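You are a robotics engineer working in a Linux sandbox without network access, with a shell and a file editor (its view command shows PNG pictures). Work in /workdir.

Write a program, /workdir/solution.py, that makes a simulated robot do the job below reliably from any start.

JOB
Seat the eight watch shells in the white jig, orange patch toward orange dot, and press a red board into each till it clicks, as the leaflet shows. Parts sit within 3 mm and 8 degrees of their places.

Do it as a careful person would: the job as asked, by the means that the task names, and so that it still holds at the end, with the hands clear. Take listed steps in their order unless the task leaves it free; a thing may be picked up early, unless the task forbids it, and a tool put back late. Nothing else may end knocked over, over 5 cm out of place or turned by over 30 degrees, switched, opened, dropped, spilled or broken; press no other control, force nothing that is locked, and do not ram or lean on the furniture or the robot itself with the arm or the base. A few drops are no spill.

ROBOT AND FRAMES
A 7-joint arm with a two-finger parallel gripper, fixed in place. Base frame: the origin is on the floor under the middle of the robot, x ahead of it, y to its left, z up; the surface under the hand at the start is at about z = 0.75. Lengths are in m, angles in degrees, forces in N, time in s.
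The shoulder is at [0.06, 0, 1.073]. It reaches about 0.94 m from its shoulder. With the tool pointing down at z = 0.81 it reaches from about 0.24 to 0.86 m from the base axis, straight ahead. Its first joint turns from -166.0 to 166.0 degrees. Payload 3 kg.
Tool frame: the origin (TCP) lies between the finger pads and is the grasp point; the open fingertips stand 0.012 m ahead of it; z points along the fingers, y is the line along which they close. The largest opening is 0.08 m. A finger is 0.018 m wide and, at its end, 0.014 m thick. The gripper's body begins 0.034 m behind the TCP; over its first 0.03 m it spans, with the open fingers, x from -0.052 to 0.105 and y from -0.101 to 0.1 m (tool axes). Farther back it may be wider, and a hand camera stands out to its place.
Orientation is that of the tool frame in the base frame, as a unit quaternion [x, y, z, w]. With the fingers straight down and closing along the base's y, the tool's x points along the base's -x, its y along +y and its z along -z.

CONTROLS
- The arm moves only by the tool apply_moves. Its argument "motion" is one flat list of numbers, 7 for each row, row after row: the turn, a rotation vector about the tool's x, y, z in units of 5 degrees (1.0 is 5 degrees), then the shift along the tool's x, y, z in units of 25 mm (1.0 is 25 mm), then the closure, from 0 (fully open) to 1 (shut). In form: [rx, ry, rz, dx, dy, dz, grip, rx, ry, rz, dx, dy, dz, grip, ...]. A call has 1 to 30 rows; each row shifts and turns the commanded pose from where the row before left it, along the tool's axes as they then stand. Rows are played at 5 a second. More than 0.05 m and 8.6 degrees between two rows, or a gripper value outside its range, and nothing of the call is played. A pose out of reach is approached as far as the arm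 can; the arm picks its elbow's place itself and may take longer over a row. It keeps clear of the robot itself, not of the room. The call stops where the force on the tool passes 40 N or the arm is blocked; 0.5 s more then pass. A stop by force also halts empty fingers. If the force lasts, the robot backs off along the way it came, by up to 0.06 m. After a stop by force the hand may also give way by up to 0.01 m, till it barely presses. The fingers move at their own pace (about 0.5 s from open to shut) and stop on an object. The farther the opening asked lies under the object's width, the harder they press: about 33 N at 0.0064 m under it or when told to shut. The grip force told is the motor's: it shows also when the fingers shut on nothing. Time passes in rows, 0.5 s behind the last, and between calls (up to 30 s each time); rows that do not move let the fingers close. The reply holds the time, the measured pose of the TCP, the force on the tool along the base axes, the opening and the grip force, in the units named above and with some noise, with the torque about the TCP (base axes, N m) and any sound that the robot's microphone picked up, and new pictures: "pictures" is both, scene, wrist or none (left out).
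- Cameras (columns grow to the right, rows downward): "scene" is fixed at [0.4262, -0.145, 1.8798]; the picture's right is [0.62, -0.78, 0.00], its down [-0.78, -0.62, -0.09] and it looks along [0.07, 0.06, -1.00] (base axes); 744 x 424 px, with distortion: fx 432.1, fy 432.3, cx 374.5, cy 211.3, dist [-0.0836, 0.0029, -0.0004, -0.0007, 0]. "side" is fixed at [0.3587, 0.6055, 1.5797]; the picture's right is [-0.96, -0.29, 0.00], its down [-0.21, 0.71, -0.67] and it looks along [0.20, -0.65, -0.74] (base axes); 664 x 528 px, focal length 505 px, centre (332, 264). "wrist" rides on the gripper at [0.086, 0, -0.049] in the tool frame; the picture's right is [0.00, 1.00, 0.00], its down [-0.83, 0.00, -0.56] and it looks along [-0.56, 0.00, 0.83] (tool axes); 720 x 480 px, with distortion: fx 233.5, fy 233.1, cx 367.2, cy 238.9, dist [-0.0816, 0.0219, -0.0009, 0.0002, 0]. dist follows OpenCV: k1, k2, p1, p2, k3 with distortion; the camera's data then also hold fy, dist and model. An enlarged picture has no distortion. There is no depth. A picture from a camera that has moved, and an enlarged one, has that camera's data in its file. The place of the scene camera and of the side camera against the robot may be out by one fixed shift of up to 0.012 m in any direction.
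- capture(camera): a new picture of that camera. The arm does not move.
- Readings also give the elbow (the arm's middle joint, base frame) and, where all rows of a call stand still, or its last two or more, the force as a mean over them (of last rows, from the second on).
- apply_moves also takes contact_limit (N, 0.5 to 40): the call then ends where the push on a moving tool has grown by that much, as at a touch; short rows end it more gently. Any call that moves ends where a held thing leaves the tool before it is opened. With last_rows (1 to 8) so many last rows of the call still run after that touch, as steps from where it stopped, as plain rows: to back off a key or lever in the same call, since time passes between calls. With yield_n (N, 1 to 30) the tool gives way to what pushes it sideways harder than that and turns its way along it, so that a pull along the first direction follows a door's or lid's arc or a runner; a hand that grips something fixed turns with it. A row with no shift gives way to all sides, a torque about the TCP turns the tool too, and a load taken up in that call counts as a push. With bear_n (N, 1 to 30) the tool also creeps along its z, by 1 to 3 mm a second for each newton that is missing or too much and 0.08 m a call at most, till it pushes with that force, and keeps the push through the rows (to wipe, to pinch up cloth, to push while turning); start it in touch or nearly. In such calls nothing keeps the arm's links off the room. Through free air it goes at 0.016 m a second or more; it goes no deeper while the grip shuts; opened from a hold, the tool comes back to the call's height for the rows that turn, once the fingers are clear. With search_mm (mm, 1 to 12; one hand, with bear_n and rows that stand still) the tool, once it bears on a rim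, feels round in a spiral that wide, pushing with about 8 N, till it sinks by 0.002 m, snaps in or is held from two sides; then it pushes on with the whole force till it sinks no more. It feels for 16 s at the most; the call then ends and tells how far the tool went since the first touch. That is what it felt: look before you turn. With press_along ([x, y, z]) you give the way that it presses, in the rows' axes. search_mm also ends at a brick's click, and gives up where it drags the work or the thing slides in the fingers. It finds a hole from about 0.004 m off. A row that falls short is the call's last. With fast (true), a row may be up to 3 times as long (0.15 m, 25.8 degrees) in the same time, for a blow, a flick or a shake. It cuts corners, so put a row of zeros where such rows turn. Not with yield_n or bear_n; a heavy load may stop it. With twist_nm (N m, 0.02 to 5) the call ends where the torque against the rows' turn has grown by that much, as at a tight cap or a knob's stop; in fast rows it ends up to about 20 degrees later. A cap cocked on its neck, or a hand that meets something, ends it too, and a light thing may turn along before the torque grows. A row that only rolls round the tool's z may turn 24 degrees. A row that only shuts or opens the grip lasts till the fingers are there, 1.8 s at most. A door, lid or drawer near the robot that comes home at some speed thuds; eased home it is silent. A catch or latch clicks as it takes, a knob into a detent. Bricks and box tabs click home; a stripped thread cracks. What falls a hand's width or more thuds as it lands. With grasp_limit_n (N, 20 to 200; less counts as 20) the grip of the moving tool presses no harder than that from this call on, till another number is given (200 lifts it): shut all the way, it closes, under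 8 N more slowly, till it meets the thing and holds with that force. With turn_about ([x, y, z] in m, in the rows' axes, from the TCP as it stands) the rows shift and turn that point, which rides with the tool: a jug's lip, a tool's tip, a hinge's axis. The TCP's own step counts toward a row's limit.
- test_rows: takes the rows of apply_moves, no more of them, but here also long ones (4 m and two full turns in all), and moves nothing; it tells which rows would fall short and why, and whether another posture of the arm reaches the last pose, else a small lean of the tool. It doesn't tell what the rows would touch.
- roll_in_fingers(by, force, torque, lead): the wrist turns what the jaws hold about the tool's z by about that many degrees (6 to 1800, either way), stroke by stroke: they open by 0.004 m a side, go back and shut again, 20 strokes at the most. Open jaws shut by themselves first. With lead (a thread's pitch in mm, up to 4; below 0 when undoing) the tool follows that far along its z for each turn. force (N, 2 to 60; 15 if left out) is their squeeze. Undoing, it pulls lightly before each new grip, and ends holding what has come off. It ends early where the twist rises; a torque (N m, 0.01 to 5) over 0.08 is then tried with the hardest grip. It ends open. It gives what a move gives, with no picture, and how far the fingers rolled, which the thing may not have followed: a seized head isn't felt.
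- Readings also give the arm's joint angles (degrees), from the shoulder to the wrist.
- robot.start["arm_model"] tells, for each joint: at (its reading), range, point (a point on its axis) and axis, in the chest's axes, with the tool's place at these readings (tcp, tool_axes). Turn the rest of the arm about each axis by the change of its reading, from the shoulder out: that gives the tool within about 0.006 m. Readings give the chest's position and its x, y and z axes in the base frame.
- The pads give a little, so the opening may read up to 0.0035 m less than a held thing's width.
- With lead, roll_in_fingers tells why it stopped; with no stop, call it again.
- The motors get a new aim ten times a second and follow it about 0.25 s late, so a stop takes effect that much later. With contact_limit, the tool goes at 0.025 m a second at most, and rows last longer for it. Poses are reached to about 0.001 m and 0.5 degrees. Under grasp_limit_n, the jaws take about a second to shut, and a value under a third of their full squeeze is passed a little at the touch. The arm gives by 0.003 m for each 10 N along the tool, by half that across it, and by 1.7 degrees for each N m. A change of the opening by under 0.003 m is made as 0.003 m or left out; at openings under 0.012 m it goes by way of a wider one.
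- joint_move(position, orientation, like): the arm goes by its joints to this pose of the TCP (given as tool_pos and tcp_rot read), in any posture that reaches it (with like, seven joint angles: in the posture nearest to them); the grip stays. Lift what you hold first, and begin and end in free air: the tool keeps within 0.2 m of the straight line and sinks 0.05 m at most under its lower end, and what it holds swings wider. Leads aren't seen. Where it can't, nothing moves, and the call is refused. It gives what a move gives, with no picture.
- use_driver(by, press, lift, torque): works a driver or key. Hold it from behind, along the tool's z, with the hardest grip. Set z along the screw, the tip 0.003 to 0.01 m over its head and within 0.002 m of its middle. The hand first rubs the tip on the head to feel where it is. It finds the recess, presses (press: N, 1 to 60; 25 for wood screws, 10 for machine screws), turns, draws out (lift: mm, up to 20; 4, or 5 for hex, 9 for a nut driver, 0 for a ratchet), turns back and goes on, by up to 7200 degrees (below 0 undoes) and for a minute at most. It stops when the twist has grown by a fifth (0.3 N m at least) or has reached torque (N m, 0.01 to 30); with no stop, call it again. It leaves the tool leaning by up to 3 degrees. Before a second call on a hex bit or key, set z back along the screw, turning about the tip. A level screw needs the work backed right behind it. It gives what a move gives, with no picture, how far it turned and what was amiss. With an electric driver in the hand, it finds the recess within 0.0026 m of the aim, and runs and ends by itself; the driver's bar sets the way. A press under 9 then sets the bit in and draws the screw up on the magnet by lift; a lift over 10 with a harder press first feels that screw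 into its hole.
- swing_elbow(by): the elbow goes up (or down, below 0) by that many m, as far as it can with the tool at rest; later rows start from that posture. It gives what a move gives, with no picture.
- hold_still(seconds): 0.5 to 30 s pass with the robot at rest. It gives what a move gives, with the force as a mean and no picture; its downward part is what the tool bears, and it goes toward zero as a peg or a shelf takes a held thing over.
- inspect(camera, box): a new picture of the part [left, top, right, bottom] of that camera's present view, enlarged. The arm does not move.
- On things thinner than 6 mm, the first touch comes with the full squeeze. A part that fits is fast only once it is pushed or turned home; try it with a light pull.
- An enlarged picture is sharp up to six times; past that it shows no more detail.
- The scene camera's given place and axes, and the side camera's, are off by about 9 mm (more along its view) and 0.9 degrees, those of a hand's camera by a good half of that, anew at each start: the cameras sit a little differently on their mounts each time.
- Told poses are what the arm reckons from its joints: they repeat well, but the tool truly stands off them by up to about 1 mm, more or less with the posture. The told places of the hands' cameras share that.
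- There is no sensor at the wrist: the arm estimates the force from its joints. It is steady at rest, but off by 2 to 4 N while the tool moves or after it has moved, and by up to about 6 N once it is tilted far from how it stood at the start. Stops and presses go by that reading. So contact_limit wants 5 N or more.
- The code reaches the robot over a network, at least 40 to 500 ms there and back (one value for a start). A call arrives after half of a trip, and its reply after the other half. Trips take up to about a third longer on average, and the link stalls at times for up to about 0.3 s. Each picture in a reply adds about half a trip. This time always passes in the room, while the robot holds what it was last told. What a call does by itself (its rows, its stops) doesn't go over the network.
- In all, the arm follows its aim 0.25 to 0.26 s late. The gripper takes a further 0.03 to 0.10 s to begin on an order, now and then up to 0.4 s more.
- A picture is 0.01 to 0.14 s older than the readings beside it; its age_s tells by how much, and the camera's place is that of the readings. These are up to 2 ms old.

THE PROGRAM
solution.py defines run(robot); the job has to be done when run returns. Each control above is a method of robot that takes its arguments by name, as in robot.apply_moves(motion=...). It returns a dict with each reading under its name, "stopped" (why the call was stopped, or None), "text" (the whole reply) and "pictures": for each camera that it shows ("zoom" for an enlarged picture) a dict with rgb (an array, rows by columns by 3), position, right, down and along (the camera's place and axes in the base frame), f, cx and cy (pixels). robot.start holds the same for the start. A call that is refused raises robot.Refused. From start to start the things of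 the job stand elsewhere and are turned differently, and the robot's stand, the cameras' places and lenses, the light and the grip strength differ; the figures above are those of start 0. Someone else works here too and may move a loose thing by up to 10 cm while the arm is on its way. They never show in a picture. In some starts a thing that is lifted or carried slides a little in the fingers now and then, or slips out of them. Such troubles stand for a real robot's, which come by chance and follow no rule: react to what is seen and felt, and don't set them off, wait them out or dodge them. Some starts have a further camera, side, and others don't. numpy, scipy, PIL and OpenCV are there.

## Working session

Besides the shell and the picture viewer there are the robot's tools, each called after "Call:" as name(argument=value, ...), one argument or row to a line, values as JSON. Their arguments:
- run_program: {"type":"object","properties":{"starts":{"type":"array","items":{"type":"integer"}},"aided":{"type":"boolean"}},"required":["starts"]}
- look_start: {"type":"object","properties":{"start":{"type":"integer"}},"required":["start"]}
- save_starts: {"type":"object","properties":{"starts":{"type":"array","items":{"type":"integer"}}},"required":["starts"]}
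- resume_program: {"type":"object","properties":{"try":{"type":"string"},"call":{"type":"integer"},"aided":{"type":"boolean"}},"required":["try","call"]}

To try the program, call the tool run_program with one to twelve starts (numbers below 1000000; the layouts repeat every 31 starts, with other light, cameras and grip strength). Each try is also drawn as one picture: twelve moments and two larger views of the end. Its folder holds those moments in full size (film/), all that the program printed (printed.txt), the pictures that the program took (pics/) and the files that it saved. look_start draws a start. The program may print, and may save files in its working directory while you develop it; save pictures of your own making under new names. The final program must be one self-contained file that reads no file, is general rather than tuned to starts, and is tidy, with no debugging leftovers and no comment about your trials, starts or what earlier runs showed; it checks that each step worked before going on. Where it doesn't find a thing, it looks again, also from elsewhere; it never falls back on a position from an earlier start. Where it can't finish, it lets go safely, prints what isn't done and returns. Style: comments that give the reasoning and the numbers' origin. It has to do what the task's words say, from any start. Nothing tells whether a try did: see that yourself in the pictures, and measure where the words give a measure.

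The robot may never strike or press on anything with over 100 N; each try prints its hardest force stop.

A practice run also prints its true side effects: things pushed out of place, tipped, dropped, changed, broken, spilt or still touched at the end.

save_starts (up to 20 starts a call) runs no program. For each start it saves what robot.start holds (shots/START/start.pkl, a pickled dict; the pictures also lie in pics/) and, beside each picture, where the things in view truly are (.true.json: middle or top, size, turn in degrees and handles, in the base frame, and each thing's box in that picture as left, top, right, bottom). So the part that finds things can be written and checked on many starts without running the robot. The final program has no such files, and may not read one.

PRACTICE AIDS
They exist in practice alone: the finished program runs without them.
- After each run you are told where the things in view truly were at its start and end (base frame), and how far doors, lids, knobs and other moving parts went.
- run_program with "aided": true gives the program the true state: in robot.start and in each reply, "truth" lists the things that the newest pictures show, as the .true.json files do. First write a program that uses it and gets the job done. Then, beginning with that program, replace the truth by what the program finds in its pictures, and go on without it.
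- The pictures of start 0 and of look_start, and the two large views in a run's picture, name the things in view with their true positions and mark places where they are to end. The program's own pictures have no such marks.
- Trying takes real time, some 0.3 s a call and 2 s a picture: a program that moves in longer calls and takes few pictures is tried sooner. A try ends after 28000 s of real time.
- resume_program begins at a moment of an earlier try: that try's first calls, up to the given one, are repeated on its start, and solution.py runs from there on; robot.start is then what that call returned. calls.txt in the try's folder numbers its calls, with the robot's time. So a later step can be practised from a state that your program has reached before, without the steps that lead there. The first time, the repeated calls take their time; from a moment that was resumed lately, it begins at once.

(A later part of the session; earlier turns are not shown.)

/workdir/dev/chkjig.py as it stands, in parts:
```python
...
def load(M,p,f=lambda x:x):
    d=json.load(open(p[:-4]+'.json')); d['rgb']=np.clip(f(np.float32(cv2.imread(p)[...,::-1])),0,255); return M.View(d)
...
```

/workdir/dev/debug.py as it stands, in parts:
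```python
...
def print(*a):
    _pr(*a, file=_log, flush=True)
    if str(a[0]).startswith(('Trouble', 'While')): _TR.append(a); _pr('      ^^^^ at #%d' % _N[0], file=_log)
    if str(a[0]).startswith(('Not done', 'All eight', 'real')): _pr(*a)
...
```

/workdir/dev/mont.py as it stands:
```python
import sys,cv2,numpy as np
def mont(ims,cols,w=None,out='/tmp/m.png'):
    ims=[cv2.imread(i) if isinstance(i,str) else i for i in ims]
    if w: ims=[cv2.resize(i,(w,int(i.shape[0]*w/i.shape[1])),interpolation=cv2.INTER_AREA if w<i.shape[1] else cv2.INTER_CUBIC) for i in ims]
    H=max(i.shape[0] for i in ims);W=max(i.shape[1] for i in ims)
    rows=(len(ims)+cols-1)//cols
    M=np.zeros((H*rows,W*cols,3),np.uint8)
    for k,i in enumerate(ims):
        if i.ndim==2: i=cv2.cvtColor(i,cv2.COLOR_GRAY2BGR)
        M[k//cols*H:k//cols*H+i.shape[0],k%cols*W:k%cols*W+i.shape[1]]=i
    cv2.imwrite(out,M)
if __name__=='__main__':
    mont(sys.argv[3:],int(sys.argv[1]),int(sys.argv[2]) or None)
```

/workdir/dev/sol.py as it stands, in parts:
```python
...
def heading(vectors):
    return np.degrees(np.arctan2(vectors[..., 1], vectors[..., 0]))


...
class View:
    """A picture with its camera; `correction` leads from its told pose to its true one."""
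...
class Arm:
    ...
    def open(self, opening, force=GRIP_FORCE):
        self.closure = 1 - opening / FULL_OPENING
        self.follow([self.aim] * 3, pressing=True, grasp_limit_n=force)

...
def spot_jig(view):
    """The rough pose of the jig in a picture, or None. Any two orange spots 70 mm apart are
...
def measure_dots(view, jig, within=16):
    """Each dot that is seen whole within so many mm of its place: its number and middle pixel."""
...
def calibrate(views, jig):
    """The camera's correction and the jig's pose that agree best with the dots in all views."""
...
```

```bash
cd /workdir && ls runs | tail -20 && ls runs/058_start1002 && head -c 9000 runs/058_start1002/log.txt
```

```text
055_start429
055_start430
055_start431
055_start432
055_start433
055_start434
055_start435
055_start436
058_start1000
058_start1002
058_start1013
058_start1021
058_start1022
058_start1023
058_start1026
058_start1029
058_start1030
058_start1032
058_start1037
058_start1038
calls.txt
film
film.png
log.txt
map1.png
map10.png
map11.png
map12.png
map13.png
map14.png
map15.png
map16.png
map17.png
map18.png
map19.png
map2.png
map20.png
map21.png
map22.png
map23.png
map24.png
map25.png
map26.png
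map27.png
map28.png
map29.png
map3.png
map30.png
map4.png
map5.png
map6.png
map7.png
map8.png
map9.png
pics
printed.txt
readings.txt
solution.py
survey1.pkl
survey10.pkl
survey11.pkl
survey12.pkl
survey13.pkl
survey14.pkl
survey15.pkl
survey16.pkl
survey17.pkl
survey18.pkl
survey19.pkl
survey2.pkl
survey20.pkl
survey21.pkl
survey22.pkl
survey23.pkl
survey24.pkl
survey25.pkl
survey26.pkl
survey27.pkl
survey28.pkl
survey29.pkl
survey3.pkl
survey30.pkl
survey4.pkl
survey5.pkl
survey6.pkl
survey7.pkl
survey8.pkl
survey9.pkl
   2.8 #3    spot_jig [603.6 146.  762. ] yaw -89.1 tilt 0.0
  33.9 #19    calibrate corr [ 0.42 -0.22 -0.41] [3.58 4.51 4.04] jig [610.4 152.4 759.2] yaw -89.1 tilt 0.0
      6 dots mean [-0.41  0.03] sd [0.25 0.05]
      6 dots mean [-0.13 -0.09] sd [0.17 0.26]
      6 dots mean [0.06 0.35] sd [0.17 0.19]
      4 dots mean [ 0.44 -0.21] sd [0.08 0.17]
      6 dots mean [-0.1   0.13] sd [0.17 0.16]
      8 dots mean [ 0.04 -0.36] sd [0.28 0.34]
      6 dots mean [0.14 0.02] sd [0.17 0.1 ]
  33.9 #19 fill > ======== shell 0
  57.7 #30    look_at board near [ 0.44  -0.166  0.753]: [ 436.  -161.7  747.7] yaw -18.1 tilt 1.0 share 0.88
  60.2 #32    look_at board near [ 0.454 -0.1    0.753]: [455.2 -95.7 747.5] yaw 68.0 tilt 0.2 share 0.83
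  62.4 #34    look_at board near [ 0.46  -0.076  0.753]: [455.4 -96.1 748.3] yaw 68.0 tilt 0.6 share 0.86
  65.9 #36    look_at board near [0.631 0.001 0.753]: [630.6   2.3 759.6] yaw 28.2 tilt 0.6 share 0.78
  69.1 #38    look_at board near [0.721 0.118 0.753]: [727.1 120.1 747.4] yaw -165.5 tilt 0.5 share 0.85
  71.8 #40    look_at board near [0.682 0.183 0.769]: [695.4 201.4 755.8] yaw 6.4 tilt 21.3 share 0.82
  78.4 #43    look_at board near [ 0.73  -0.216  0.753]: [ 726.1 -212.1  755.7] yaw -20.0 tilt 13.2 share 0.88
  81.2 #45    look_at board near [ 0.686 -0.296  0.753]: [ 681.2 -290.6  755.6] yaw -81.8 tilt 15.9 share 0.87
  84.1 #47    look_at board near [ 0.838 -0.208  0.753]: [ 841.2 -204.   749.7] yaw -78.4 tilt 9.3 share 0.85
  92.1 #50    look_at shell near [0.686 0.44  0.753]: [682.  438.7 751.6] yaw -92.6 tilt 0.7 share 1.00
  94.6 #52    look_at shell near [0.63  0.449 0.753]: [627.6 451.  751.5] yaw 81.6 tilt 0.6 share 1.00
  97.1 #54    look_at shell near [0.575 0.462 0.753]: [572.4 463.4 751.5] yaw -104.2 tilt 0.4 share 0.98
  99.6 #56    look_at shell near [0.519 0.475 0.753]: [518.1 475.9 751.4] yaw -101.6 tilt 0.2 share 0.99
 102.0 #58    look_at shell near [0.536 0.547 0.753]: [534.6 548.5 751.5] yaw -94.7 tilt 0.6 share 1.00
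 104.5 #60    look_at shell near [0.59  0.534 0.753]: [589.2 535.9 751.6] yaw 67.2 tilt 0.4 share 1.00
 107.1 #62    look_at shell near [0.646 0.523 0.753]: [644.2 523.5 751.7] yaw -112.9 tilt 0.4 share 1.00
 109.1 #64    look_at shell near [0.701 0.512 0.753]: [698.6 511.9 751.9] yaw -103.6 tilt 0.5 share 0.98
 109.1 #64    survey SURVEY blue ['[600.6 480.9 747.2] yaw 169.6 tilt 0.0', '[ 696.1 -211.   747.2] yaw 6.9 tilt 0.0'] leaflet [[0.792, 0.353, 0.747], [0.81, -0.077, 0.747]] parts Counter({'board': 8, 'shell': 8})
 120.8 #69    look_again board: [630.3   0.7 758.9] yaw 27.9 tilt 0.2 share 0.83 | vs guess [-0.9 -1.3 -0.8] yaw -0.3 tilt 0.4
 125.2 #71    feel left [ 0.8 -0.5  1.2] F [-1.3, -1.2, 3.7] 
 128.5 #73    feel left [ 0.2 -0.7  0. ] F [-0.6, 2.1, 0.6] 
 129.7 #74    pick held [28.3 -0.4 24.4] yaw -86.9 tilt 18.4 w 2.8 joints [12.4, 38.9, -13.4, 99.6, 12.3, 61.4, 50.8]
 129.7 #75    look_again board: [630.6  -0.2 792.1] yaw 28.3 tilt 0.2 share 0.81 | vs guess [-0.6  0.7 -1.2] yaw 0.6 tilt 0.5
 129.7 #75 set_aside > ASIDE
 135.0 #77    look_again board: [554.4 -68.  776.6] yaw -44.3 tilt 0.2 share 0.81 | vs guess [ 0.1  0.1 -0.4] yaw -0.1 tilt 0.1
 139.5 #79    feel left [-0.3  0.2 -0. ] F [-0.6, -1.1, 1.4] 
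 144.0 #83    look_again board: [553.9 -68.6 746.6] yaw -43.9 tilt 0.3 share 0.80 | vs guess [ 0.3  0.1 -0.5] yaw -0.0 tilt 0.5
 144.0 #83    set_aside [553.9 -68.6 746.6] yaw -43.9 tilt 0.3
 154.4 #87    look_again board: [695.6 201.3 754.8] yaw 6.5 tilt 21.3 share 0.85 | vs guess [ 0.6 -0.1 -0.9] yaw 0.0 tilt 0.1
 158.7 #89    feel left [0.8 0.3 1.7] F [-2.3, -2.5, 4.9] 
 162.2 #91    feel left [0.6 0.4 0.4] F [0.2, -1.0, 0.9] 
 163.6 #92    pick held [27.2  0.1 20.2] yaw 6.0 tilt 6.0 w 16.4 joints [13.8, 56.5, 3.1, 69.4, 2.4, 68.9, 2.6]
 163.6 #93    look_again board: [696.8 202.3 789. ] yaw 5.1 tilt 21.7 share 0.81 | vs guess [-0.9  0.3 -1.3] yaw -1.4 tilt 0.7
 163.6 #93 set_aside > ASIDE
 170.2 #96    look_again board: [714.2 -45.8 777. ] yaw -88.7 tilt 0.1 share 0.86 | vs guess [-0.   0.4  0.1] yaw -0.0 tilt 0.2
 174.5 #98    feel left [0.1 0.3 0.6] F [-1.8, 0.5, 3.8] 
 179.2 #102    look_again board: [714.4 -45.6 748. ] yaw -89.2 tilt 0.2 share 0.86 | vs guess [0.  0.7 0.1] yaw -0.0 tilt 0.1
 179.2 #102    set_aside [714.4 -45.6 748. ] yaw -89.2 tilt 0.2
 188.7 #106    look_again shell: [571.1 465.  751.1] yaw -104.1 tilt 0.7 share 1.00 | vs guess [-1.2 -1.6 -0.4] yaw 0.1 tilt 0.4
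 193.0 #108    feel left [0.1 0.1 1.1] F [-0.1, -0.2, 2.3] 
 196.4 #110    feel left [-0.4 -0.5  0.2] F [-0.2, -1.9, 0.5] 
 197.6 #111    pick held [ 0.   0.  14.2] yaw 180.0 tilt 0.0 w 32.0 joints [30.0, 46.7, 14.4, 92.0, -16.1, 43.2, -23.9]
 197.6 #112    look_again shell: [570.5 465.3 784.8] yaw -103.9 tilt 0.9 share 0.97 | vs guess [-0.1 -0.6 -1.2] yaw 0.4 tilt 0.3
 201.2 #114    find_seat vs nest [-0.8  1.8 -0.2] yaw 0.0 tilt 0.0[9.5, 37.1, 17.4, 104.1, -15.8, 41.6, -54.7]
 202.9 #116    look_again shell: [645.3 258.2 776.1] yaw -88.9 tilt 0.3 share 0.93 | vs guess [ 0.2 -0.3  0.3] yaw 0.1 tilt 0.1
 205.5 #119    look_again shell: [646.5 259.  766.7] yaw -89.2 tilt 0.8 share 0.94 | vs guess [ 0.1  0.1 -0.3] yaw -0.3 tilt 0.6
 209.7 #122    find_seat vs nest [-0.9  1.6 -0.1] yaw 0.0 tilt 0.0[9.0, 37.1, 17.8, 104.4, -15.8, 41.0, -55.5]
 211.4 #124    look_again shell: [644.8 258.7 775.9] yaw -88.7 tilt 0.2 share 0.92 | vs guess [-0.1  0.2  0.4] yaw 0.2 tilt 0.1
 215.2 #128    look_again shell: [645.5 259.  766.4] yaw -89.4 tilt 0.9 share 0.91 | vs guess [-0.1 -0.1 -0.1] yaw -0.2 tilt 0.5
 219.3 #131    find_seat vs nest [-0.9  1.6 -0.1] yaw 0.0 tilt 0.0[8.6, 37.2, 18.1, 104.1, -15.4, 41.3, -55.5]
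 221.0 #133    look_again shell: [646.  259.1 776.2] yaw -88.8 tilt 0.2 share 0.89 | vs guess [0.  0.4 0.3] yaw -0.0 tilt 0.1
 223.5 #136    look_again shell: [644.7 259.2 765.6] yaw -89.2 tilt 0.6 share 0.95 | vs guess [ 0.1 -0.1 -0.2] yaw 0.1 tilt 0.5
 227.6 #139    find_seat vs nest [-0.8  1.6 -0.1] yaw 0.0 tilt 0.0[8.2, 37.5, 18.5, 103.7, -14.9, 42.1, -55.9]
 229.4 #141    look_again shell: [645.3 258.7 775.5] yaw -89.3 tilt 0.1 share 0.95 | vs guess [-0.1  0.1  0.1] yaw -0.1 tilt 0.1
 232.0 #144    look_again shell: [644.6 259.1 765.7] yaw -88.9 tilt 1.0 share 0.95 | vs guess [ 0.3 -0.3  0.2] yaw -0.1 tilt 0.8
 236.2 #147    find_seat vs nest [-0.7  1.8 -0.1] yaw 0.0 tilt 0.0[7.7, 37.6, 19.1, 103.6, -14.7, 42.3, -56.7]
 237.9 #149    look_again shell: [645.7 258.8 776.4] yaw -88.9 tilt 0.2 share 0.93 | vs guess [-0.1  0.4  0.2] yaw 0.1 tilt 0.2
 241.6 #153    look_again shell: [645.1 259.  766.1] yaw -89.3 tilt 1.5 share 0.94 | vs guess [0.2 0.1 0.2] yaw 0.1 tilt 1.2
Trouble: the shell doesn't go in as it is held.
      ^^^^ at #154
 245.1 #156    look_again shell: [645.5 258.5 804.8] yaw -89.4 tilt 1.4 share 0.92 | vs guess [-0.5 -0.   0.6] yaw -0.1 tilt 0.1
 245.1 #156 set_aside > ASIDE
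 249.4 #159    look_again shell: [467.7 330.9 776.1] yaw -89.0 tilt 0.3 share 0.92 | vs guess [ 0.2  0.  -0.7] yaw 0.1 tilt 0.1
 253.9 #161    follow stopped=stopped in row 13: the force on the tool changed by as much as was asked; the commanded pose now lies on the row's line, as far along as the tool got heard=None F [-3.8, 0.5, 1.3] at [0.4692, 0.3302, 0.7643] j [17.2, 32.4, 18.6, 128.5, -18.8, 23.3, -40.0]
 253.9 #161    feel left [0.7 0.3 2.8] F [-3.8, 0.5, 1.3] stopped in row 13: the force on the tool changed by as much as was asked; the commanded pose now lies on the row's line, as far along as the tool got
 258.4 #165    look_again shell: [468.6 330.2 747.4] yaw -88.5 tilt 0.8 share 1.00 | vs guess [ 0.2  0.4 -2.6] yaw 0.5 tilt 0.5
 258.4 #165    set_aside [468.6 330.2 747.4] yaw -88.5 tilt 0.8
 258.4 #165 fill > ======== shell 0
 282.2 #176    look_at board near [ 0.438 -0.168  0.753]: [ 436.2 -162.1  747.6] yaw -18.0 tilt 0.7 share 0.88
 284.7 #178    look_at board near [ 0.452 -0.1    0.753]: [454.9 -96.  747.7] yaw 68.0 tilt 0.4 share 0.85
 287.6 #180    look_at board near [ 0.552 -0.075  0.753]: [555.3 -66.8 747.6] yaw -43.7 tilt 0.7 share 0.88
 291.0 #182    look_at board near [ 0.704 -0.054  0.753]: [713.9 -45.1 748. ] yaw -89.0 tilt 0.8 share 0.89
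 294.3 #184    look_at board near [ 0.73  -0.216  0.753]: [ 726.3 -211.7  755.3] yaw -20.0 tilt 13.3 share 0.87
 297.1 #186    look_at board near [ 0.682 -0.296  0.753]: [ 681.7 -290.2  755.9] yaw -81.8 tilt 16.0 share 0.84
 300.0 #188    look_at board near [ 0.834 -0.208  0.753]: [ 841.1 -203.1  750. ] yaw -78.3 tilt 9.2 share 0.83
 304.7 #190    look_at board near [0.721 0.116 0.753]: [727.2 120.6 747.3] yaw -165.3 tilt 0.4 share 0.83
 310.4 #193    look_at shell near [0.686 0.44  0.753]: [683.1 439.2 751.1] yaw -92.4 tilt 0.7 share 1.00
 312.9 #195    look_at shell near [0.63  0.449 0.753]: [628.  451.6 751.5] yaw 81.7 tilt 0.4 share 1.00
 315.6 #197    look_at shell near [0.646 0.525 0.753]: [645.1 524.  751.6] yaw -112.8 tilt 0.5 share 1.00
 317.6 #199    look_at shell near [0.701 0.512 0.753]: [699.2 512
```

```bash
cd /workdir && cat dev/debug.py dev/t6.py dev/t11.py; cat dev/chk413.py
```

```text
# ======== practice-only logging ========
import time as _time, traceback as _tb, pickle as _pk
np.set_printoptions(suppress=True, linewidth=200)
_J = []
_calls = open('readings.txt', 'w')
_pr, _log, _TR = print, open('log.txt', 'w'), []
def print(*a):
    _pr(*a, file=_log, flush=True)
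    if str(a[0]).startswith(('Trouble', 'While')): _TR.append(a); _pr('      ^^^^ at #%d' % _N[0], file=_log)
    if str(a[0]).startswith(('Not done', 'All eight', 'real')): _pr(*a)
def _t(): return '%6.1f' % _J[0].arm.reading['time_s'] if _J else ''
def _p(T): return 'None' if T is None else '%s yaw %.1f tilt %.1f' % ((T[:3,3]*1000).round(1), heading(T[:3,0]), tilt(T))
_N = [0]
def _wrap(cls, name, after=None, before=None):
    f = getattr(cls, name) if isinstance(cls, type) else cls[name]
    def g(*a, **k):
        if before: print(_t(), '#%d' % _N[0], name, '>', before(*a, **k))
        r = f(*a, **k)
        if after:
            s = after(r, *a, **k)
            if s is not None: print(_t(), '#%d' % _N[0], '  ', name, s)
        return r
    if isinstance(cls, type): setattr(cls, name, g)
    else: cls[name] = g
_S = [0]
_rf = refine
def refine(*a, **k):
    r = _rf(*a, **k); _S[0] = max(_S[0], r[0]); return r
def _share():
    s = _S[0]; _S[0] = 0; return 'share %.2f' % s
_wrap(Job, '__init__', lambda r, s, robot: _J.append(s))
_wrap(Job, 'fill', before=lambda s, k, n: '======== %s %d' % (k.name, n))
_wrap(Job, 'look_at', lambda r, s, k, p, **kw: '%s near %s: %s %s' % (k.name, p.round(3), _p(r), _share()))
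_wrap(Job, 'look_again', lambda r, s, k, g, *a: '%s: %s %s | vs guess %s' % (k.name, _p(r), _share(), '' if r is None else _p(inv(g) @ r)))
_wrap(Job, 'pick', lambda r, s, *a: 'held %s w %.1f joints %s' % (_p(inv(s.load.pose) @ DOWN), s.arm.opening*1000, s.arm.reading['joint angles']))
_wrap(Job, 'set_aside', lambda r, s, *a: _p(r.pose), before=lambda s, *a: 'ASIDE')
_wrap(Job, 'find_seat', lambda r, s, k, n: 'vs nest ' + _p(inv(s.jig @ NESTS[n]) @ r) + str(s.arm.reading['joint angles']))
_wrap(Job, 'note', lambda r, s, k, f: None if r is None or r.nest is None else 'IN NEST %d %s %s' % (r.nest, k.name, _p(inv(s.jig @ NESTS[r.nest]) @ f)))
def _sv(r, s):
    h = s.heights(); cv2.imwrite('map%d.png' % s.surveys, np.uint8(np.clip((h - s.terrain.table) * 7000 + 30, 0, 255))[::-1])
    _pk.dump(dict(jig=s.jig, corr=s.arm.correction, heights=cv2.imencode('.png', np.uint16(s.terrain.heights*10000))[1], parts=[(p.kind.name, p.pose, p.nest) for p in s.parts]), open('survey%d.pkl' % s.surveys, 'wb'))
    return 'SURVEY blue %s leaflet %s parts %s' % ([_p(b) for b in s.terrain.blue], None if s.terrain.leaflet is None else s.terrain.leaflet[:2].round(3).tolist(), Counter(p.kind.name for p in s.parts))
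_wrap(Job, 'survey', _sv)
_wrap(Arm, 'feel', lambda r, s, g, *a, **k: 'left %s F %s %s' % (((s.tool[:3,3]-g[:3,3])*1000).round(1), s.reading['ft_force'], s.reading['stopped'] or ''))
def _fo(r, s, poses, pressing=False, **k):
    R = s.reading
    if R['stopped'] or R.get('heard'): return 'stopped=%s heard=%s F %s at %s j %s' % (R['stopped'], R.get('heard'), R['ft_force'], R['tool_pos'], R['joint angles'])
_wrap(Arm, 'follow', _fo)
_wrap(globals(), 'spot_jig', lambda r, v: _p(r))
def _cal(r, views, jig):
    out = 'corr %s %s jig %s' % (Rotation.from_matrix(r[0][:3,:3]).as_rotvec(degrees=True).round(2), (r[0][:3,3]*1000).round(2), _p(r[1]))
    for v in views:
        d = measure_dots(v, r[1]); m = dot_misses(v, r[1], d).reshape(-1, 2)
        out += '\n      %d dots' % len(d) + ('' if not d else ' mean %s sd %s' % (m.mean(0).round(2), m.std(0).round(2)))
    return out
_wrap(globals(), 'calibrate', _cal)
class _R:
    def __init__(s, r): s.r = r; s.start = r.start; s.Refused = r.Refused
    def __getattr__(s, n):
        def f(**k):
            r = getattr(s.r, n)(**k); _N[0] += 1
            _pr(_N[0], n, len(k.get('motion', [])) // 7, *[r.get(q) for q in ('tool_pos', 'tcp_rot', 'ft_force', 'gripper_width', 'gripper_force', 'joint angles', 'stopped')], file=_calls, flush=True)
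            return r
        return f
_run = run
def run(robot):
    t = _time.time(); c = _time.process_time()
    _run(_R(robot)); print('real', round(_time.time() - t), 'cpu', round(_time.process_time() - c), 'troubles', len(_TR))
_wo = ways_out
def ways_out(L):
    r = _wo(L)
    if r: print('@@', _t(), 'WEDGED', _p(L), 'n', (L[:2,2]*57).round(1), [[(f.round().tolist(), t.round().tolist(), round(l*1000)) for f, t, l in w] for w in r[:2]])
    return r
_ea = Arm.ease
def _ease(s, f, t, l):
    a, n = s.tool, _N[0]; _ea(s, f, t, l); R = _J[0].jig[:3, :3]
    print('@@', _t(), 'ease', (f @ R).round(), (t @ R).round(), 'calls', _N[0] - n, 'went', ((s.tool - a)[:3, 3] @ R / MM).round(1), 'turn %.0f' % apart(a, s.tool)[1], 'w %.1f' % (s.opening / MM), 'grip', s.reading['gripper_force'])
Arm.ease = _ease
_wrap(Job, 'slide', lambda r, s, b: '@@ SLID %s -> %s' % (_p(b.pose), _p(r.pose)))
_fah = Job.fits_as_held
def _fits(s, nest, slack=0):
    r = _fah(s, nest, slack)
    if not r:
        kind = s.load.kind
        tool = NESTS[nest] @ shift(z=kind.seat_z) @ inv(s.load.pose)
        print('@@', _t(), 'NOFIT nest', nest, kind.name, 'slack', slack, 'axis %.1f tilt %.1f cam %.1f' % (abs(angle(tool[:3, 1], np.array(kind.grips[0][0])) - 90), tilt(tool), angle(tool[:3, 0], UP)),
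              'strain', strain(s.jig @ tool).round(), np.round(posture(s.jig @ tool), 2))
    return r
Job.fits_as_held = _fits
_fol = Arm.follow
def _follow(s, poses, *a, **k):
    r = _fol(s, poses, *a, **k)
    if 'out of reach' in s.reading['text']: print('@@', _t(), '#%d' % _N[0], 'REACH goal', _p(poses[-1] @ DOWN), np.round(posture(poses[-1]), 3), [l for l in s.reading['text'].split('\n') if 'reach' in l or 'joint' in l])
    return r
Arm.follow = _follow
import sys,json,pickle,glob
sys.path.insert(0,'/workdir/dev')
from sol import *
import sol
from mont import mont
def load(p,corr):
    d=json.load(open(p[:-4]+'.json')); d['rgb']=cv2.imread(p)[...,::-1]; return View(d,corr)
S=pickle.load(open('runs/048_start413/survey1.pkl','rb'))
ims=[]
for ids in (('029','031','035'),('126','130','134'),('678','681','685')):
    views=[load('runs/047_start413/pics/%s_wrist.png'%i,S['corr']) for i in ids]
    T=Terrain(S['jig'],views)
    print(ids,'leaflet',T.leaflet[:2].round(3).tolist())
    for v in views:
        m=colours(cv2.GaussianBlur(v.rgb,(0,0),0.7))
        print('  feet',[(np.round(f,3)[:,:2].tolist(), round(norm(f[0]-f[1])*1000)) for f in T.pale_feet(v,m)])
        print('  boards',[p[:2].round(2).tolist() for r,k,p in T.sightings(v) if r==0])
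        ims.append(np.uint8(v.rgb[...,::-1]*(0.45+0.55*T.table_mask(v)[...,None])))
mont(ims[3:6],3,640)
```

```bash
cd /workdir && ls shots/1002 shots/1002/pics; python3 - <<'E'
import json,glob
for s in (1002,1000,1013,1030,1023):
    f=glob.glob(f'shots/{s}/pics/*scene*.true.json')[0]
    d=json.load(open(f))
    d=d if isinstance(d,list) else d.get('things',d)
    for t in d:
        if 'jig' in json.dumps(t): print(s,t)
E
for s in 1030 1023 1013 1026 1022 1000 1002 1029 1038 1032 1021 1037; do echo -n "$s "; grep -h calibrate runs/058_start$s/log.txt; done; for d in runs/055_*; do grep -h calibrate $d/log.txt; done; cat runs/058_start1002/printed.txt | head -60
```

```text
shots/1002:
pics
start.pkl

shots/1002/pics:
000_scene.json
000_scene.png
000_scene.true.json
000_side.json
000_side.png
000_side.true.json
000_wrist.json
000_wrist.png
000_wrist.true.json
1030   32.9 #17    calibrate corr [ 0.02 -0.04 -0.34] [-5.52  0.2   7.74] jig [610.3 153.8 761.8] yaw -90.0 tilt 0.0
1023   43.3 #19    calibrate corr [-0.23  0.73  0.13] [-0.7  -6.73  8.6 ] jig [609.8 -46.8 762.2] yaw -89.9 tilt 0.0
1013   38.1 #19    calibrate corr [-0.19  0.02 -0.05] [ 0.25 -7.96  4.96] jig [609.9   2.  762.2] yaw -89.9 tilt 0.0
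1026   33.2 #17    calibrate corr [-0.2  -0.07  0.42] [ 5.74  0.08 -9.18] jig [535.5 468.7 761.9] yaw -45.1 tilt 0.0
1022   41.6 #19    calibrate corr [-0.4   0.36  0.25] [-0.44 -1.52 -4.12] jig [610.2 352.3 762.2] yaw -90.3 tilt 0.0
1000   37.7 #19    calibrate corr [-0.01  0.19 -0.24] [ 2.16  7.72 -9.09] jig [659.8  53.2 762. ] yaw -90.0 tilt 0.0
1002   33.9 #19    calibrate corr [ 0.42 -0.22 -0.41] [3.58 4.51 4.04] jig [610.4 152.4 759.2] yaw -89.1 tilt 0.0
1029   34.8 #18    calibrate corr [-0.43 -0.14  0.1 ] [-0.31  3.23  6.46] jig [609.7  53.  762.2] yaw -90.1 tilt 0.0
1038   37.7 #18    calibrate corr [ 0.5  -0.24  0.08] [ 3.45  0.24 -3.17] jig [609.9 103.  762.2] yaw -90.0 tilt 0.0
1032   34.2 #19    calibrate corr [-0.06  0.24  0.33] [-2.35 -9.3  -1.46] jig [610.8 153.4 762.1] yaw -89.9 tilt 0.0
1021   35.1 #17    calibrate corr [0.21 0.36 0.61] [-3.23 -1.27 -0.01] jig [609.9  53.5 761.9] yaw -89.8 tilt 0.0
1037   36.7 #17    calibrate corr [ 0.1   0.17 -0.24] [ 0.25 -2.14 -7.62] jig [609.8 -47.2 762.4] yaw -89.9 tilt 0.0
  32.6 #17    calibrate corr [-0.18  0.26  0.35] [-3.27  0.27 -0.14] jig [610.6 152.9 762.3] yaw -90.1 tilt 0.0
  33.9 #17    calibrate corr [0.09 0.15 0.2 ] [ 1.81 -0.17 11.96] jig [660.1 -46.6 761.9] yaw -90.1 tilt 0.0
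  42.3 #22    calibrate corr [-0.08  0.25  0.12] [-1.38 -3.92 -6.34] jig [710.7   4.  762.1] yaw -90.1 tilt 0.0
  39.9 #19    calibrate corr [0.02 0.13 0.02] [2.41 1.76 7.63] jig [609.8 -47.1 762.1] yaw -89.9 tilt 0.0
  33.7 #17    calibrate corr [ 0.62 -0.51  0.12] [ 0.71 -8.34  1.77] jig [710.3 153.6 762.1] yaw -90.2 tilt 0.0
  75.1 #36    calibrate corr [-0.07  0.25  0.01] [-0.61 -3.98 -4.13] jig [464.5 539.5 762.1] yaw -45.0 tilt 0.0
  44.8 #25    calibrate corr [-0.33 -0.57  0.18] [1.14 0.13 6.33] jig [ 103.2 -559.9  762.3] yaw -180.0 tilt 0.0
  39.7 #18    calibrate corr [0.01 0.16 0.61] [-2.48  1.63 -9.69] jig [610.2  53.4 762.3] yaw -90.2 tilt 0.0
  38.6 #18    calibrate corr [ 0.22 -0.14 -0.24] [ 0.64 -0.12 -8.31] jig [609.5 353.1 761.9] yaw -90.0 tilt 0.0
  37.2 #19    calibrate corr [-0.26  0.46  0.32] [0.28 0.78 5.02] jig [609.5 -47.3 762.1] yaw -90.3 tilt 0.0
  35.9 #17    calibrate corr [ 0.04  0.17 -0.05] [ 3.79  1.21 -0.58] jig [610.7  53.6 762.6] yaw -90.3 tilt 0.0
  39.9 #20    calibrate corr [ 0.58 -1.03 -0.  ] [-2.   -0.58  2.56] jig [660.   53.3 762.2] yaw -90.1 tilt 0.0
Not done: shell in nest 1, board in nest 1, shell in nest 3, shell in nest 6, board in nest 8
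real 5026 cpu 897 troubles 30
```

```bash
cd /workdir && sed -n 108,135p runs/058_start1002/readings.txt; grep -h "find_seat" runs/058_start1030/log.txt | head -8;  grep -h "find_seat" runs/058_start1000/log.txt | head -8
```

```text
108 apply_moves 10 [0.5711, 0.4652, 0.7664] [-0.614, 0.79, -0.006, -0.001] [-0.1, -0.2, 2.3] 0.0382 0.2 [30.8, 50.7, 13.4, 90.1, -16.9, 41.3, -23.4] None
109 apply_moves 3 [0.5711, 0.4654, 0.7665] [-0.614, 0.79, -0.005, 0.002] [0.8, -0.1, 2.5] 0.032 18.0 [30.7, 50.6, 13.5, 90.3, -16.9, 40.9, -23.5] None
110 apply_moves 7 [0.5707, 0.4649, 0.7787] [-0.614, 0.79, -0.005, 0.002] [-0.2, -1.9, 0.5] 0.032 17.9 [30.4, 49.1, 13.8, 91.2, -16.6, 41.6, -23.6] None
111 apply_moves 3 [0.5709, 0.4651, 0.8002] [-0.614, 0.79, -0.005, 0.002] [-1.4, -1.6, 0.7] 0.032 17.8 [30.0, 46.7, 14.4, 92.0, -16.1, 43.2, -23.9] None
112 inspect 0 None None None None None None None
113 apply_moves 14 [0.644, 0.2799, 0.8337] [0.708, -0.706, -0.001, 0.004] [0.1, 0.6, 0.6] 0.032 18.5 [9.5, 37.1, 17.4, 104.1, -15.8, 41.6, -54.7] None
114 capture 0 None None None None None None None
115 apply_moves 5 [0.6463, 0.2583, 0.7911] [0.711, -0.703, -0.002, 0.003] [-2.1, -0.3, 1.1] 0.032 18.0 [8.5, 41.0, 15.9, 104.7, -17.3, 37.1, -56.0] None
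116 inspect 0 None None None None None None None
117 apply_moves 4 [0.6467, 0.2589, 0.7836] [0.711, -0.703, -0.001, -0.001] [-2.3, -1.3, -0.3] 0.032 17.9 [8.6, 41.8, 15.7, 104.7, -17.6, 35.8, -55.9] None
118 apply_moves 2 [0.6472, 0.2592, 0.782] [0.711, -0.703, 0.002, -0.002] [-3.2, -1.6, 6.7] 0.032 18.1 [9.1, 42.0, 15.3, 104.6, -18.0, 35.4, -55.3] None
119 inspect 0 None None None None None None None
120 apply_moves 7 [0.6465, 0.2595, 0.7906] [0.71, -0.704, 0.002, -0.001] [0.0, -0.5, 1.2] 0.032 18.4 [8.8, 41.0, 15.6, 105.0, -17.7, 36.3, -55.4] None
121 apply_moves 7 [0.6442, 0.2802, 0.8332] [0.713, -0.702, -0.002, -0.001] [-3.0, 1.4, 0.5] 0.032 18.0 [9.0, 37.1, 17.8, 104.4, -15.8, 41.0, -55.5] None
122 capture 0 None None None None None None None
123 apply_moves 5 [0.6455, 0.2587, 0.7908] [0.713, -0.701, -0.006, -0.001] [0.1, -0.7, 0.5] 0.032 17.7 [7.9, 41.0, 16.5, 105.0, -17.0, 36.6, -56.7] None
124 inspect 0 None None None None None None None
125 apply_moves 4 [0.6459, 0.2584, 0.7842] [0.71, -0.704, -0.007, -0.001] [-0.8, -0.4, 1.6] 0.032 18.1 [8.0, 41.8, 16.2, 104.7, -17.0, 36.0, -56.3] None
126 apply_moves 3 [0.6459, 0.2586, 0.7839] [0.71, -0.704, -0.002, -0.001] [-0.7, 1.1, 1.8] 0.032 17.6 [8.5, 41.7, 15.8, 104.8, -17.4, 35.8, -55.8] None
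127 apply_moves 2 [0.6462, 0.2589, 0.7814] [0.71, -0.705, -0.001, -0.003] [-4.8, -1.4, 9.5] 0.032 18.6 [8.6, 42.1, 15.6, 104.7, -17.6, 35.4, -55.6] None
128 inspect 0 None None None None None None None
129 apply_moves 7 [0.646, 0.2589, 0.7894] [0.71, -0.704, -0.002, -0.001] [-0.5, -0.4, 0.5] 0.032 17.8 [8.3, 41.2, 16.0, 104.9, -17.3, 36.3, -55.9] None
130 apply_moves 7 [0.6442, 0.2801, 0.8334] [0.71, -0.705, -0.007, -0.001] [0.0, -0.5, 1.0] 0.032 18.2 [8.6, 37.2, 18.1, 104.1, -15.4, 41.3, -55.5] None
131 capture 0 None None None None None None None
132 apply_moves 5 [0.6464, 0.259, 0.7909] [0.713, -0.701, -0.007, 0.0] [-1.6, -1.7, 0.7] 0.032 18.1 [7.7, 41.1, 16.6, 104.7, -16.9, 36.9, -56.8] None
133 inspect 0 None None None None None None None
134 apply_moves 4 [0.6456, 0.2591, 0.7836] [0.713, -0.701, -0.008, 0.0] [-0.2, -2.7, 1.7] 0.032 18.5 [8.0, 42.0, 16.4, 104.6, -17.2, 36.2, -56.6] None
135 apply_moves 2 [0.6453, 0.2592, 0.7805] [0.71, -0.704, -0.007, 0.001] [-2.6, -2.2, 5.7] 0.032 17.8 [8.2, 42.4, 16.1, 104.4, -17.2, 36.2, -56.2] None
 127.7 #73    find_seat vs nest [-0.1 -0.3  0.3] yaw -0.0 tilt 0.0[18.4, 36.1, 7.8, 103.8, -7.2, 40.7, -59.9]
 162.1 #95    find_seat vs nest [-0.  -0.2  5.1] yaw -0.2 tilt 0.0[16.2, 38.8, 1.3, 95.1, 18.4, 56.9, -1.9]
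 175.4 #107    find_seat vs nest [-0.3  0.7  4.9] yaw -0.1 tilt 0.0[16.6, 38.7, 1.2, 95.4, 17.1, 56.3, -0.9]
 221.9 #142    find_seat vs nest [-0.2 -0.3  0.2] yaw -0.0 tilt 0.0[9.5, 32.6, 10.6, 110.2, -7.9, 38.4, -65.4]
 251.4 #163    find_seat vs nest [-0.1 -0.2  0.2] yaw -0.0 tilt 0.0[3.1, 29.5, 10.4, 116.0, -8.5, 35.0, -70.7]
 284.0 #185    find_seat vs nest [0.5 0.3 0. ] yaw -0.0 tilt 0.0[20.4, 28.4, -17.3, 119.3, 14.0, 34.0, 83.3]
 317.1 #207    find_seat vs nest [-0.1 -0.4 -0.2] yaw -0.0 tilt 0.0[19.3, 27.4, 9.1, 119.1, -7.0, 33.9, -56.6]
 349.6 #230    find_seat vs nest [ 0.  -0.2 -0.1] yaw -0.0 tilt 0.0[13.9, 23.7, 8.1, 125.5, -7.0, 31.5, -62.4]
 456.2 #243    find_seat vs nest [ 0.1  0.4 -0. ] yaw -0.0 tilt 0.0[9.3, 37.4, 7.1, 101.6, -6.2, 41.3, -70.1]
 485.4 #264    find_seat vs nest [-0.6  0.5  5.2] yaw -0.3 tilt 0.0[8.5, 44.1, -0.8, 85.2, 17.1, 63.9, -8.8]
 526.6 #295    find_seat vs nest [ 0.1  0.2 -0. ] yaw -0.0 tilt 0.0[1.2, 34.8, 9.2, 106.0, -8.4, 39.5, -74.1]
 539.8 #307    find_seat vs nest [ 0.2  0.2 -0.1] yaw -0.0 tilt 0.0[1.8, 34.9, 8.6, 105.6, -7.3, 40.0, -75.5]
 567.8 #327    find_seat vs nest [ 0.2  0.3 -0.1] yaw -0.0 tilt 0.0[-4.6, 34.0, 8.6, 107.6, -7.3, 38.8, -82.0]
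 599.8 #349    find_seat vs nest [-0.1 -0.2 -0. ] yaw -0.0 tilt 0.0[11.8, 36.1, -19.5, 106.3, 17.7, 40.5, 72.0]
 630.8 #372    find_seat vs nest [-0.1 -0.1  0. ] yaw -0.0 tilt 0.0[26.1, 26.8, -13.0, 120.9, 21.6, 33.1, 86.2]
2063.3 #946    find_seat vs nest [-0.  -0.1 -0.2] yaw -0.0 tilt 0.0[18.9, 26.1, -18.6, 123.5, 16.1, 32.4, 78.3]
```

```bash
cd /workdir && ls runs/058_start1002/pics | head -30; cat > dev/chk1002.py <<'E'
import sys,json,pickle,glob
sys.path.insert(0,'/workdir/dev')
from sol import *
import sol
from mont import mont
np.set_printoptions(suppress=True, linewidth=200, precision=2)
def load(p,corr=np.eye(4)):
    d=json.load(open(p[:-4]+'.json')); d['rgb']=cv2.imread(p)[...,::-1]; return View(d,corr)
fs=sorted(glob.glob('runs/058_start1002/pics/0[01]?_wrist.png'))
print(fs)
jig=spot_jig(load(fs[-8])); print(jig[:3,3], heading(jig[:3,0]))
views=[load(f) for f in fs[-7:]]
_ls=sol.least_squares
def ls(*a,**k):
    r=_ls(*a,**k); print(r.message,r.nfev,r.cost,r.x,np.median(abs(r.fun))); print(r.fun); return r
sol.least_squares=ls
ims=[]
for v in views:
    d=measure_dots(v,jig,30); print([n for n,_ in d])
    im=np.uint8(v.rgb[...,::-1]).copy()
    for n,p in d: cv2.circle(im,tuple(int(x) for x in p),9,(0,255,0),1); cv2.putText(im,str(n),tuple(int(x) for x in p+10),0,0.5,(0,0,255))
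    ims.append(im)
c,j=calibrate(views,jig); print(j[:3,3]*1000,heading(j[:3,0]))
mont(ims,3,600)
E
python3 dev/chk1002.py
```

```text
000_scene.json
000_scene.png
000_side.json
000_side.png
000_wrist.json
000_wrist.png
001_scene.json
001_scene.png
003_wrist.json
003_wrist.png
006_wrist.json
006_wrist.png
009_wrist.json
009_wrist.png
012_wrist.json
012_wrist.png
015_wrist.json
015_wrist.png
018_wrist.json
018_wrist.png
020_wrist.json
020_wrist.png
023_wrist.json
023_wrist.png
027_wrist.json
027_wrist.png
029_wrist.json
029_wrist.png
033_wrist.json
033_wrist.png
['runs/058_start1002/pics/000_wrist.png', 'runs/058_start1002/pics/003_wrist.png', 'runs/058_start1002/pics/006_wrist.png', 'runs/058_start1002/pics/009_wrist.png', 'runs/058_start1002/pics/012_wrist.png', 'runs/058_start1002/pics/015_wrist.png', 'runs/058_start1002/pics/018_wrist.png']Traceback (most recent call last):
  File "/workdir/dev/chk1002.py", line 11, in <module>
    jig=spot_jig(load(fs[-8])); print(jig[:3,3], heading(jig[:3,0]))
                      ~~^^^^
IndexError: list index out of range
```

```bash
cd /workdir && sed -i "s#^fs=.*#fs=sorted(glob.glob('runs/058_start1002/pics/0[012]?_wrist.png'))[1:9]#" dev/chk1002.py && python3 dev/chk1002.py
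```

```text
['runs/058_start1002/pics/003_wrist.png', 'runs/058_start1002/pics/006_wrist.png', 'runs/058_start1002/pics/009_wrist.png', 'runs/058_start1002/pics/012_wrist.png', 'runs/058_start1002/pics/015_wrist.png', 'runs/058_start1002/pics/018_wrist.png', 'runs/058_start1002/pics/020_wrist.png', 'runs/058_start1002/pics/023_wrist.png']
[0.6  0.15 0.76] -89.11285685888252
[1, 2, 3, 5, 6, 7]
[1, 2, 3, 5, 6, 7]
[1, 2, 3, 5, 6, 7]
[2, 3, 6, 7]
[1, 2, 3, 5, 6, 7]
[0, 1, 2, 3, 4, 5, 6, 7]
[1, 2, 3, 5, 6, 7]
`ftol` termination condition is satisfied. 15 3.4347947371040393 [ 0.42 -0.22 -0.41  3.58  4.51  4.04 -6.37  6.88 -2.76  0.04] 0.15562257094267481
[-0.52  0.06 -0.45  0.01 -0.06 -0.07 -0.71  0.03 -0.59  0.06 -0.08  0.08  0.08  0.29 -0.3  -0.04 -0.11 -0.55  0.05  0.06 -0.39 -0.06 -0.13 -0.26 -0.2   0.37  0.16  0.11  0.31  0.26 -0.07  0.74  0.01
  0.36  0.16  0.3   0.47 -0.15  0.48 -0.42  0.54  0.06  0.3  -0.31 -0.17  0.33 -0.16  0.11  0.17 -0.18 -0.22  0.25 -0.28  0.16  0.09  0.09 -0.01 -0.93  0.06 -0.5   0.23 -0.29  0.43 -0.26 -0.45 -0.79
 -0.27 -0.35  0.03  0.02  0.3   0.17 -0.15 -0.02  0.07 -0.13  0.3  -0.09  0.07  0.14  0.23  0.07  0.35  0.12  0.   -0.   -0.    0.04  0.05  0.04 -0.06  0.07 -0.03  0.   -2.76]
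[610.39 152.45 759.24] -89.0732407272767
```

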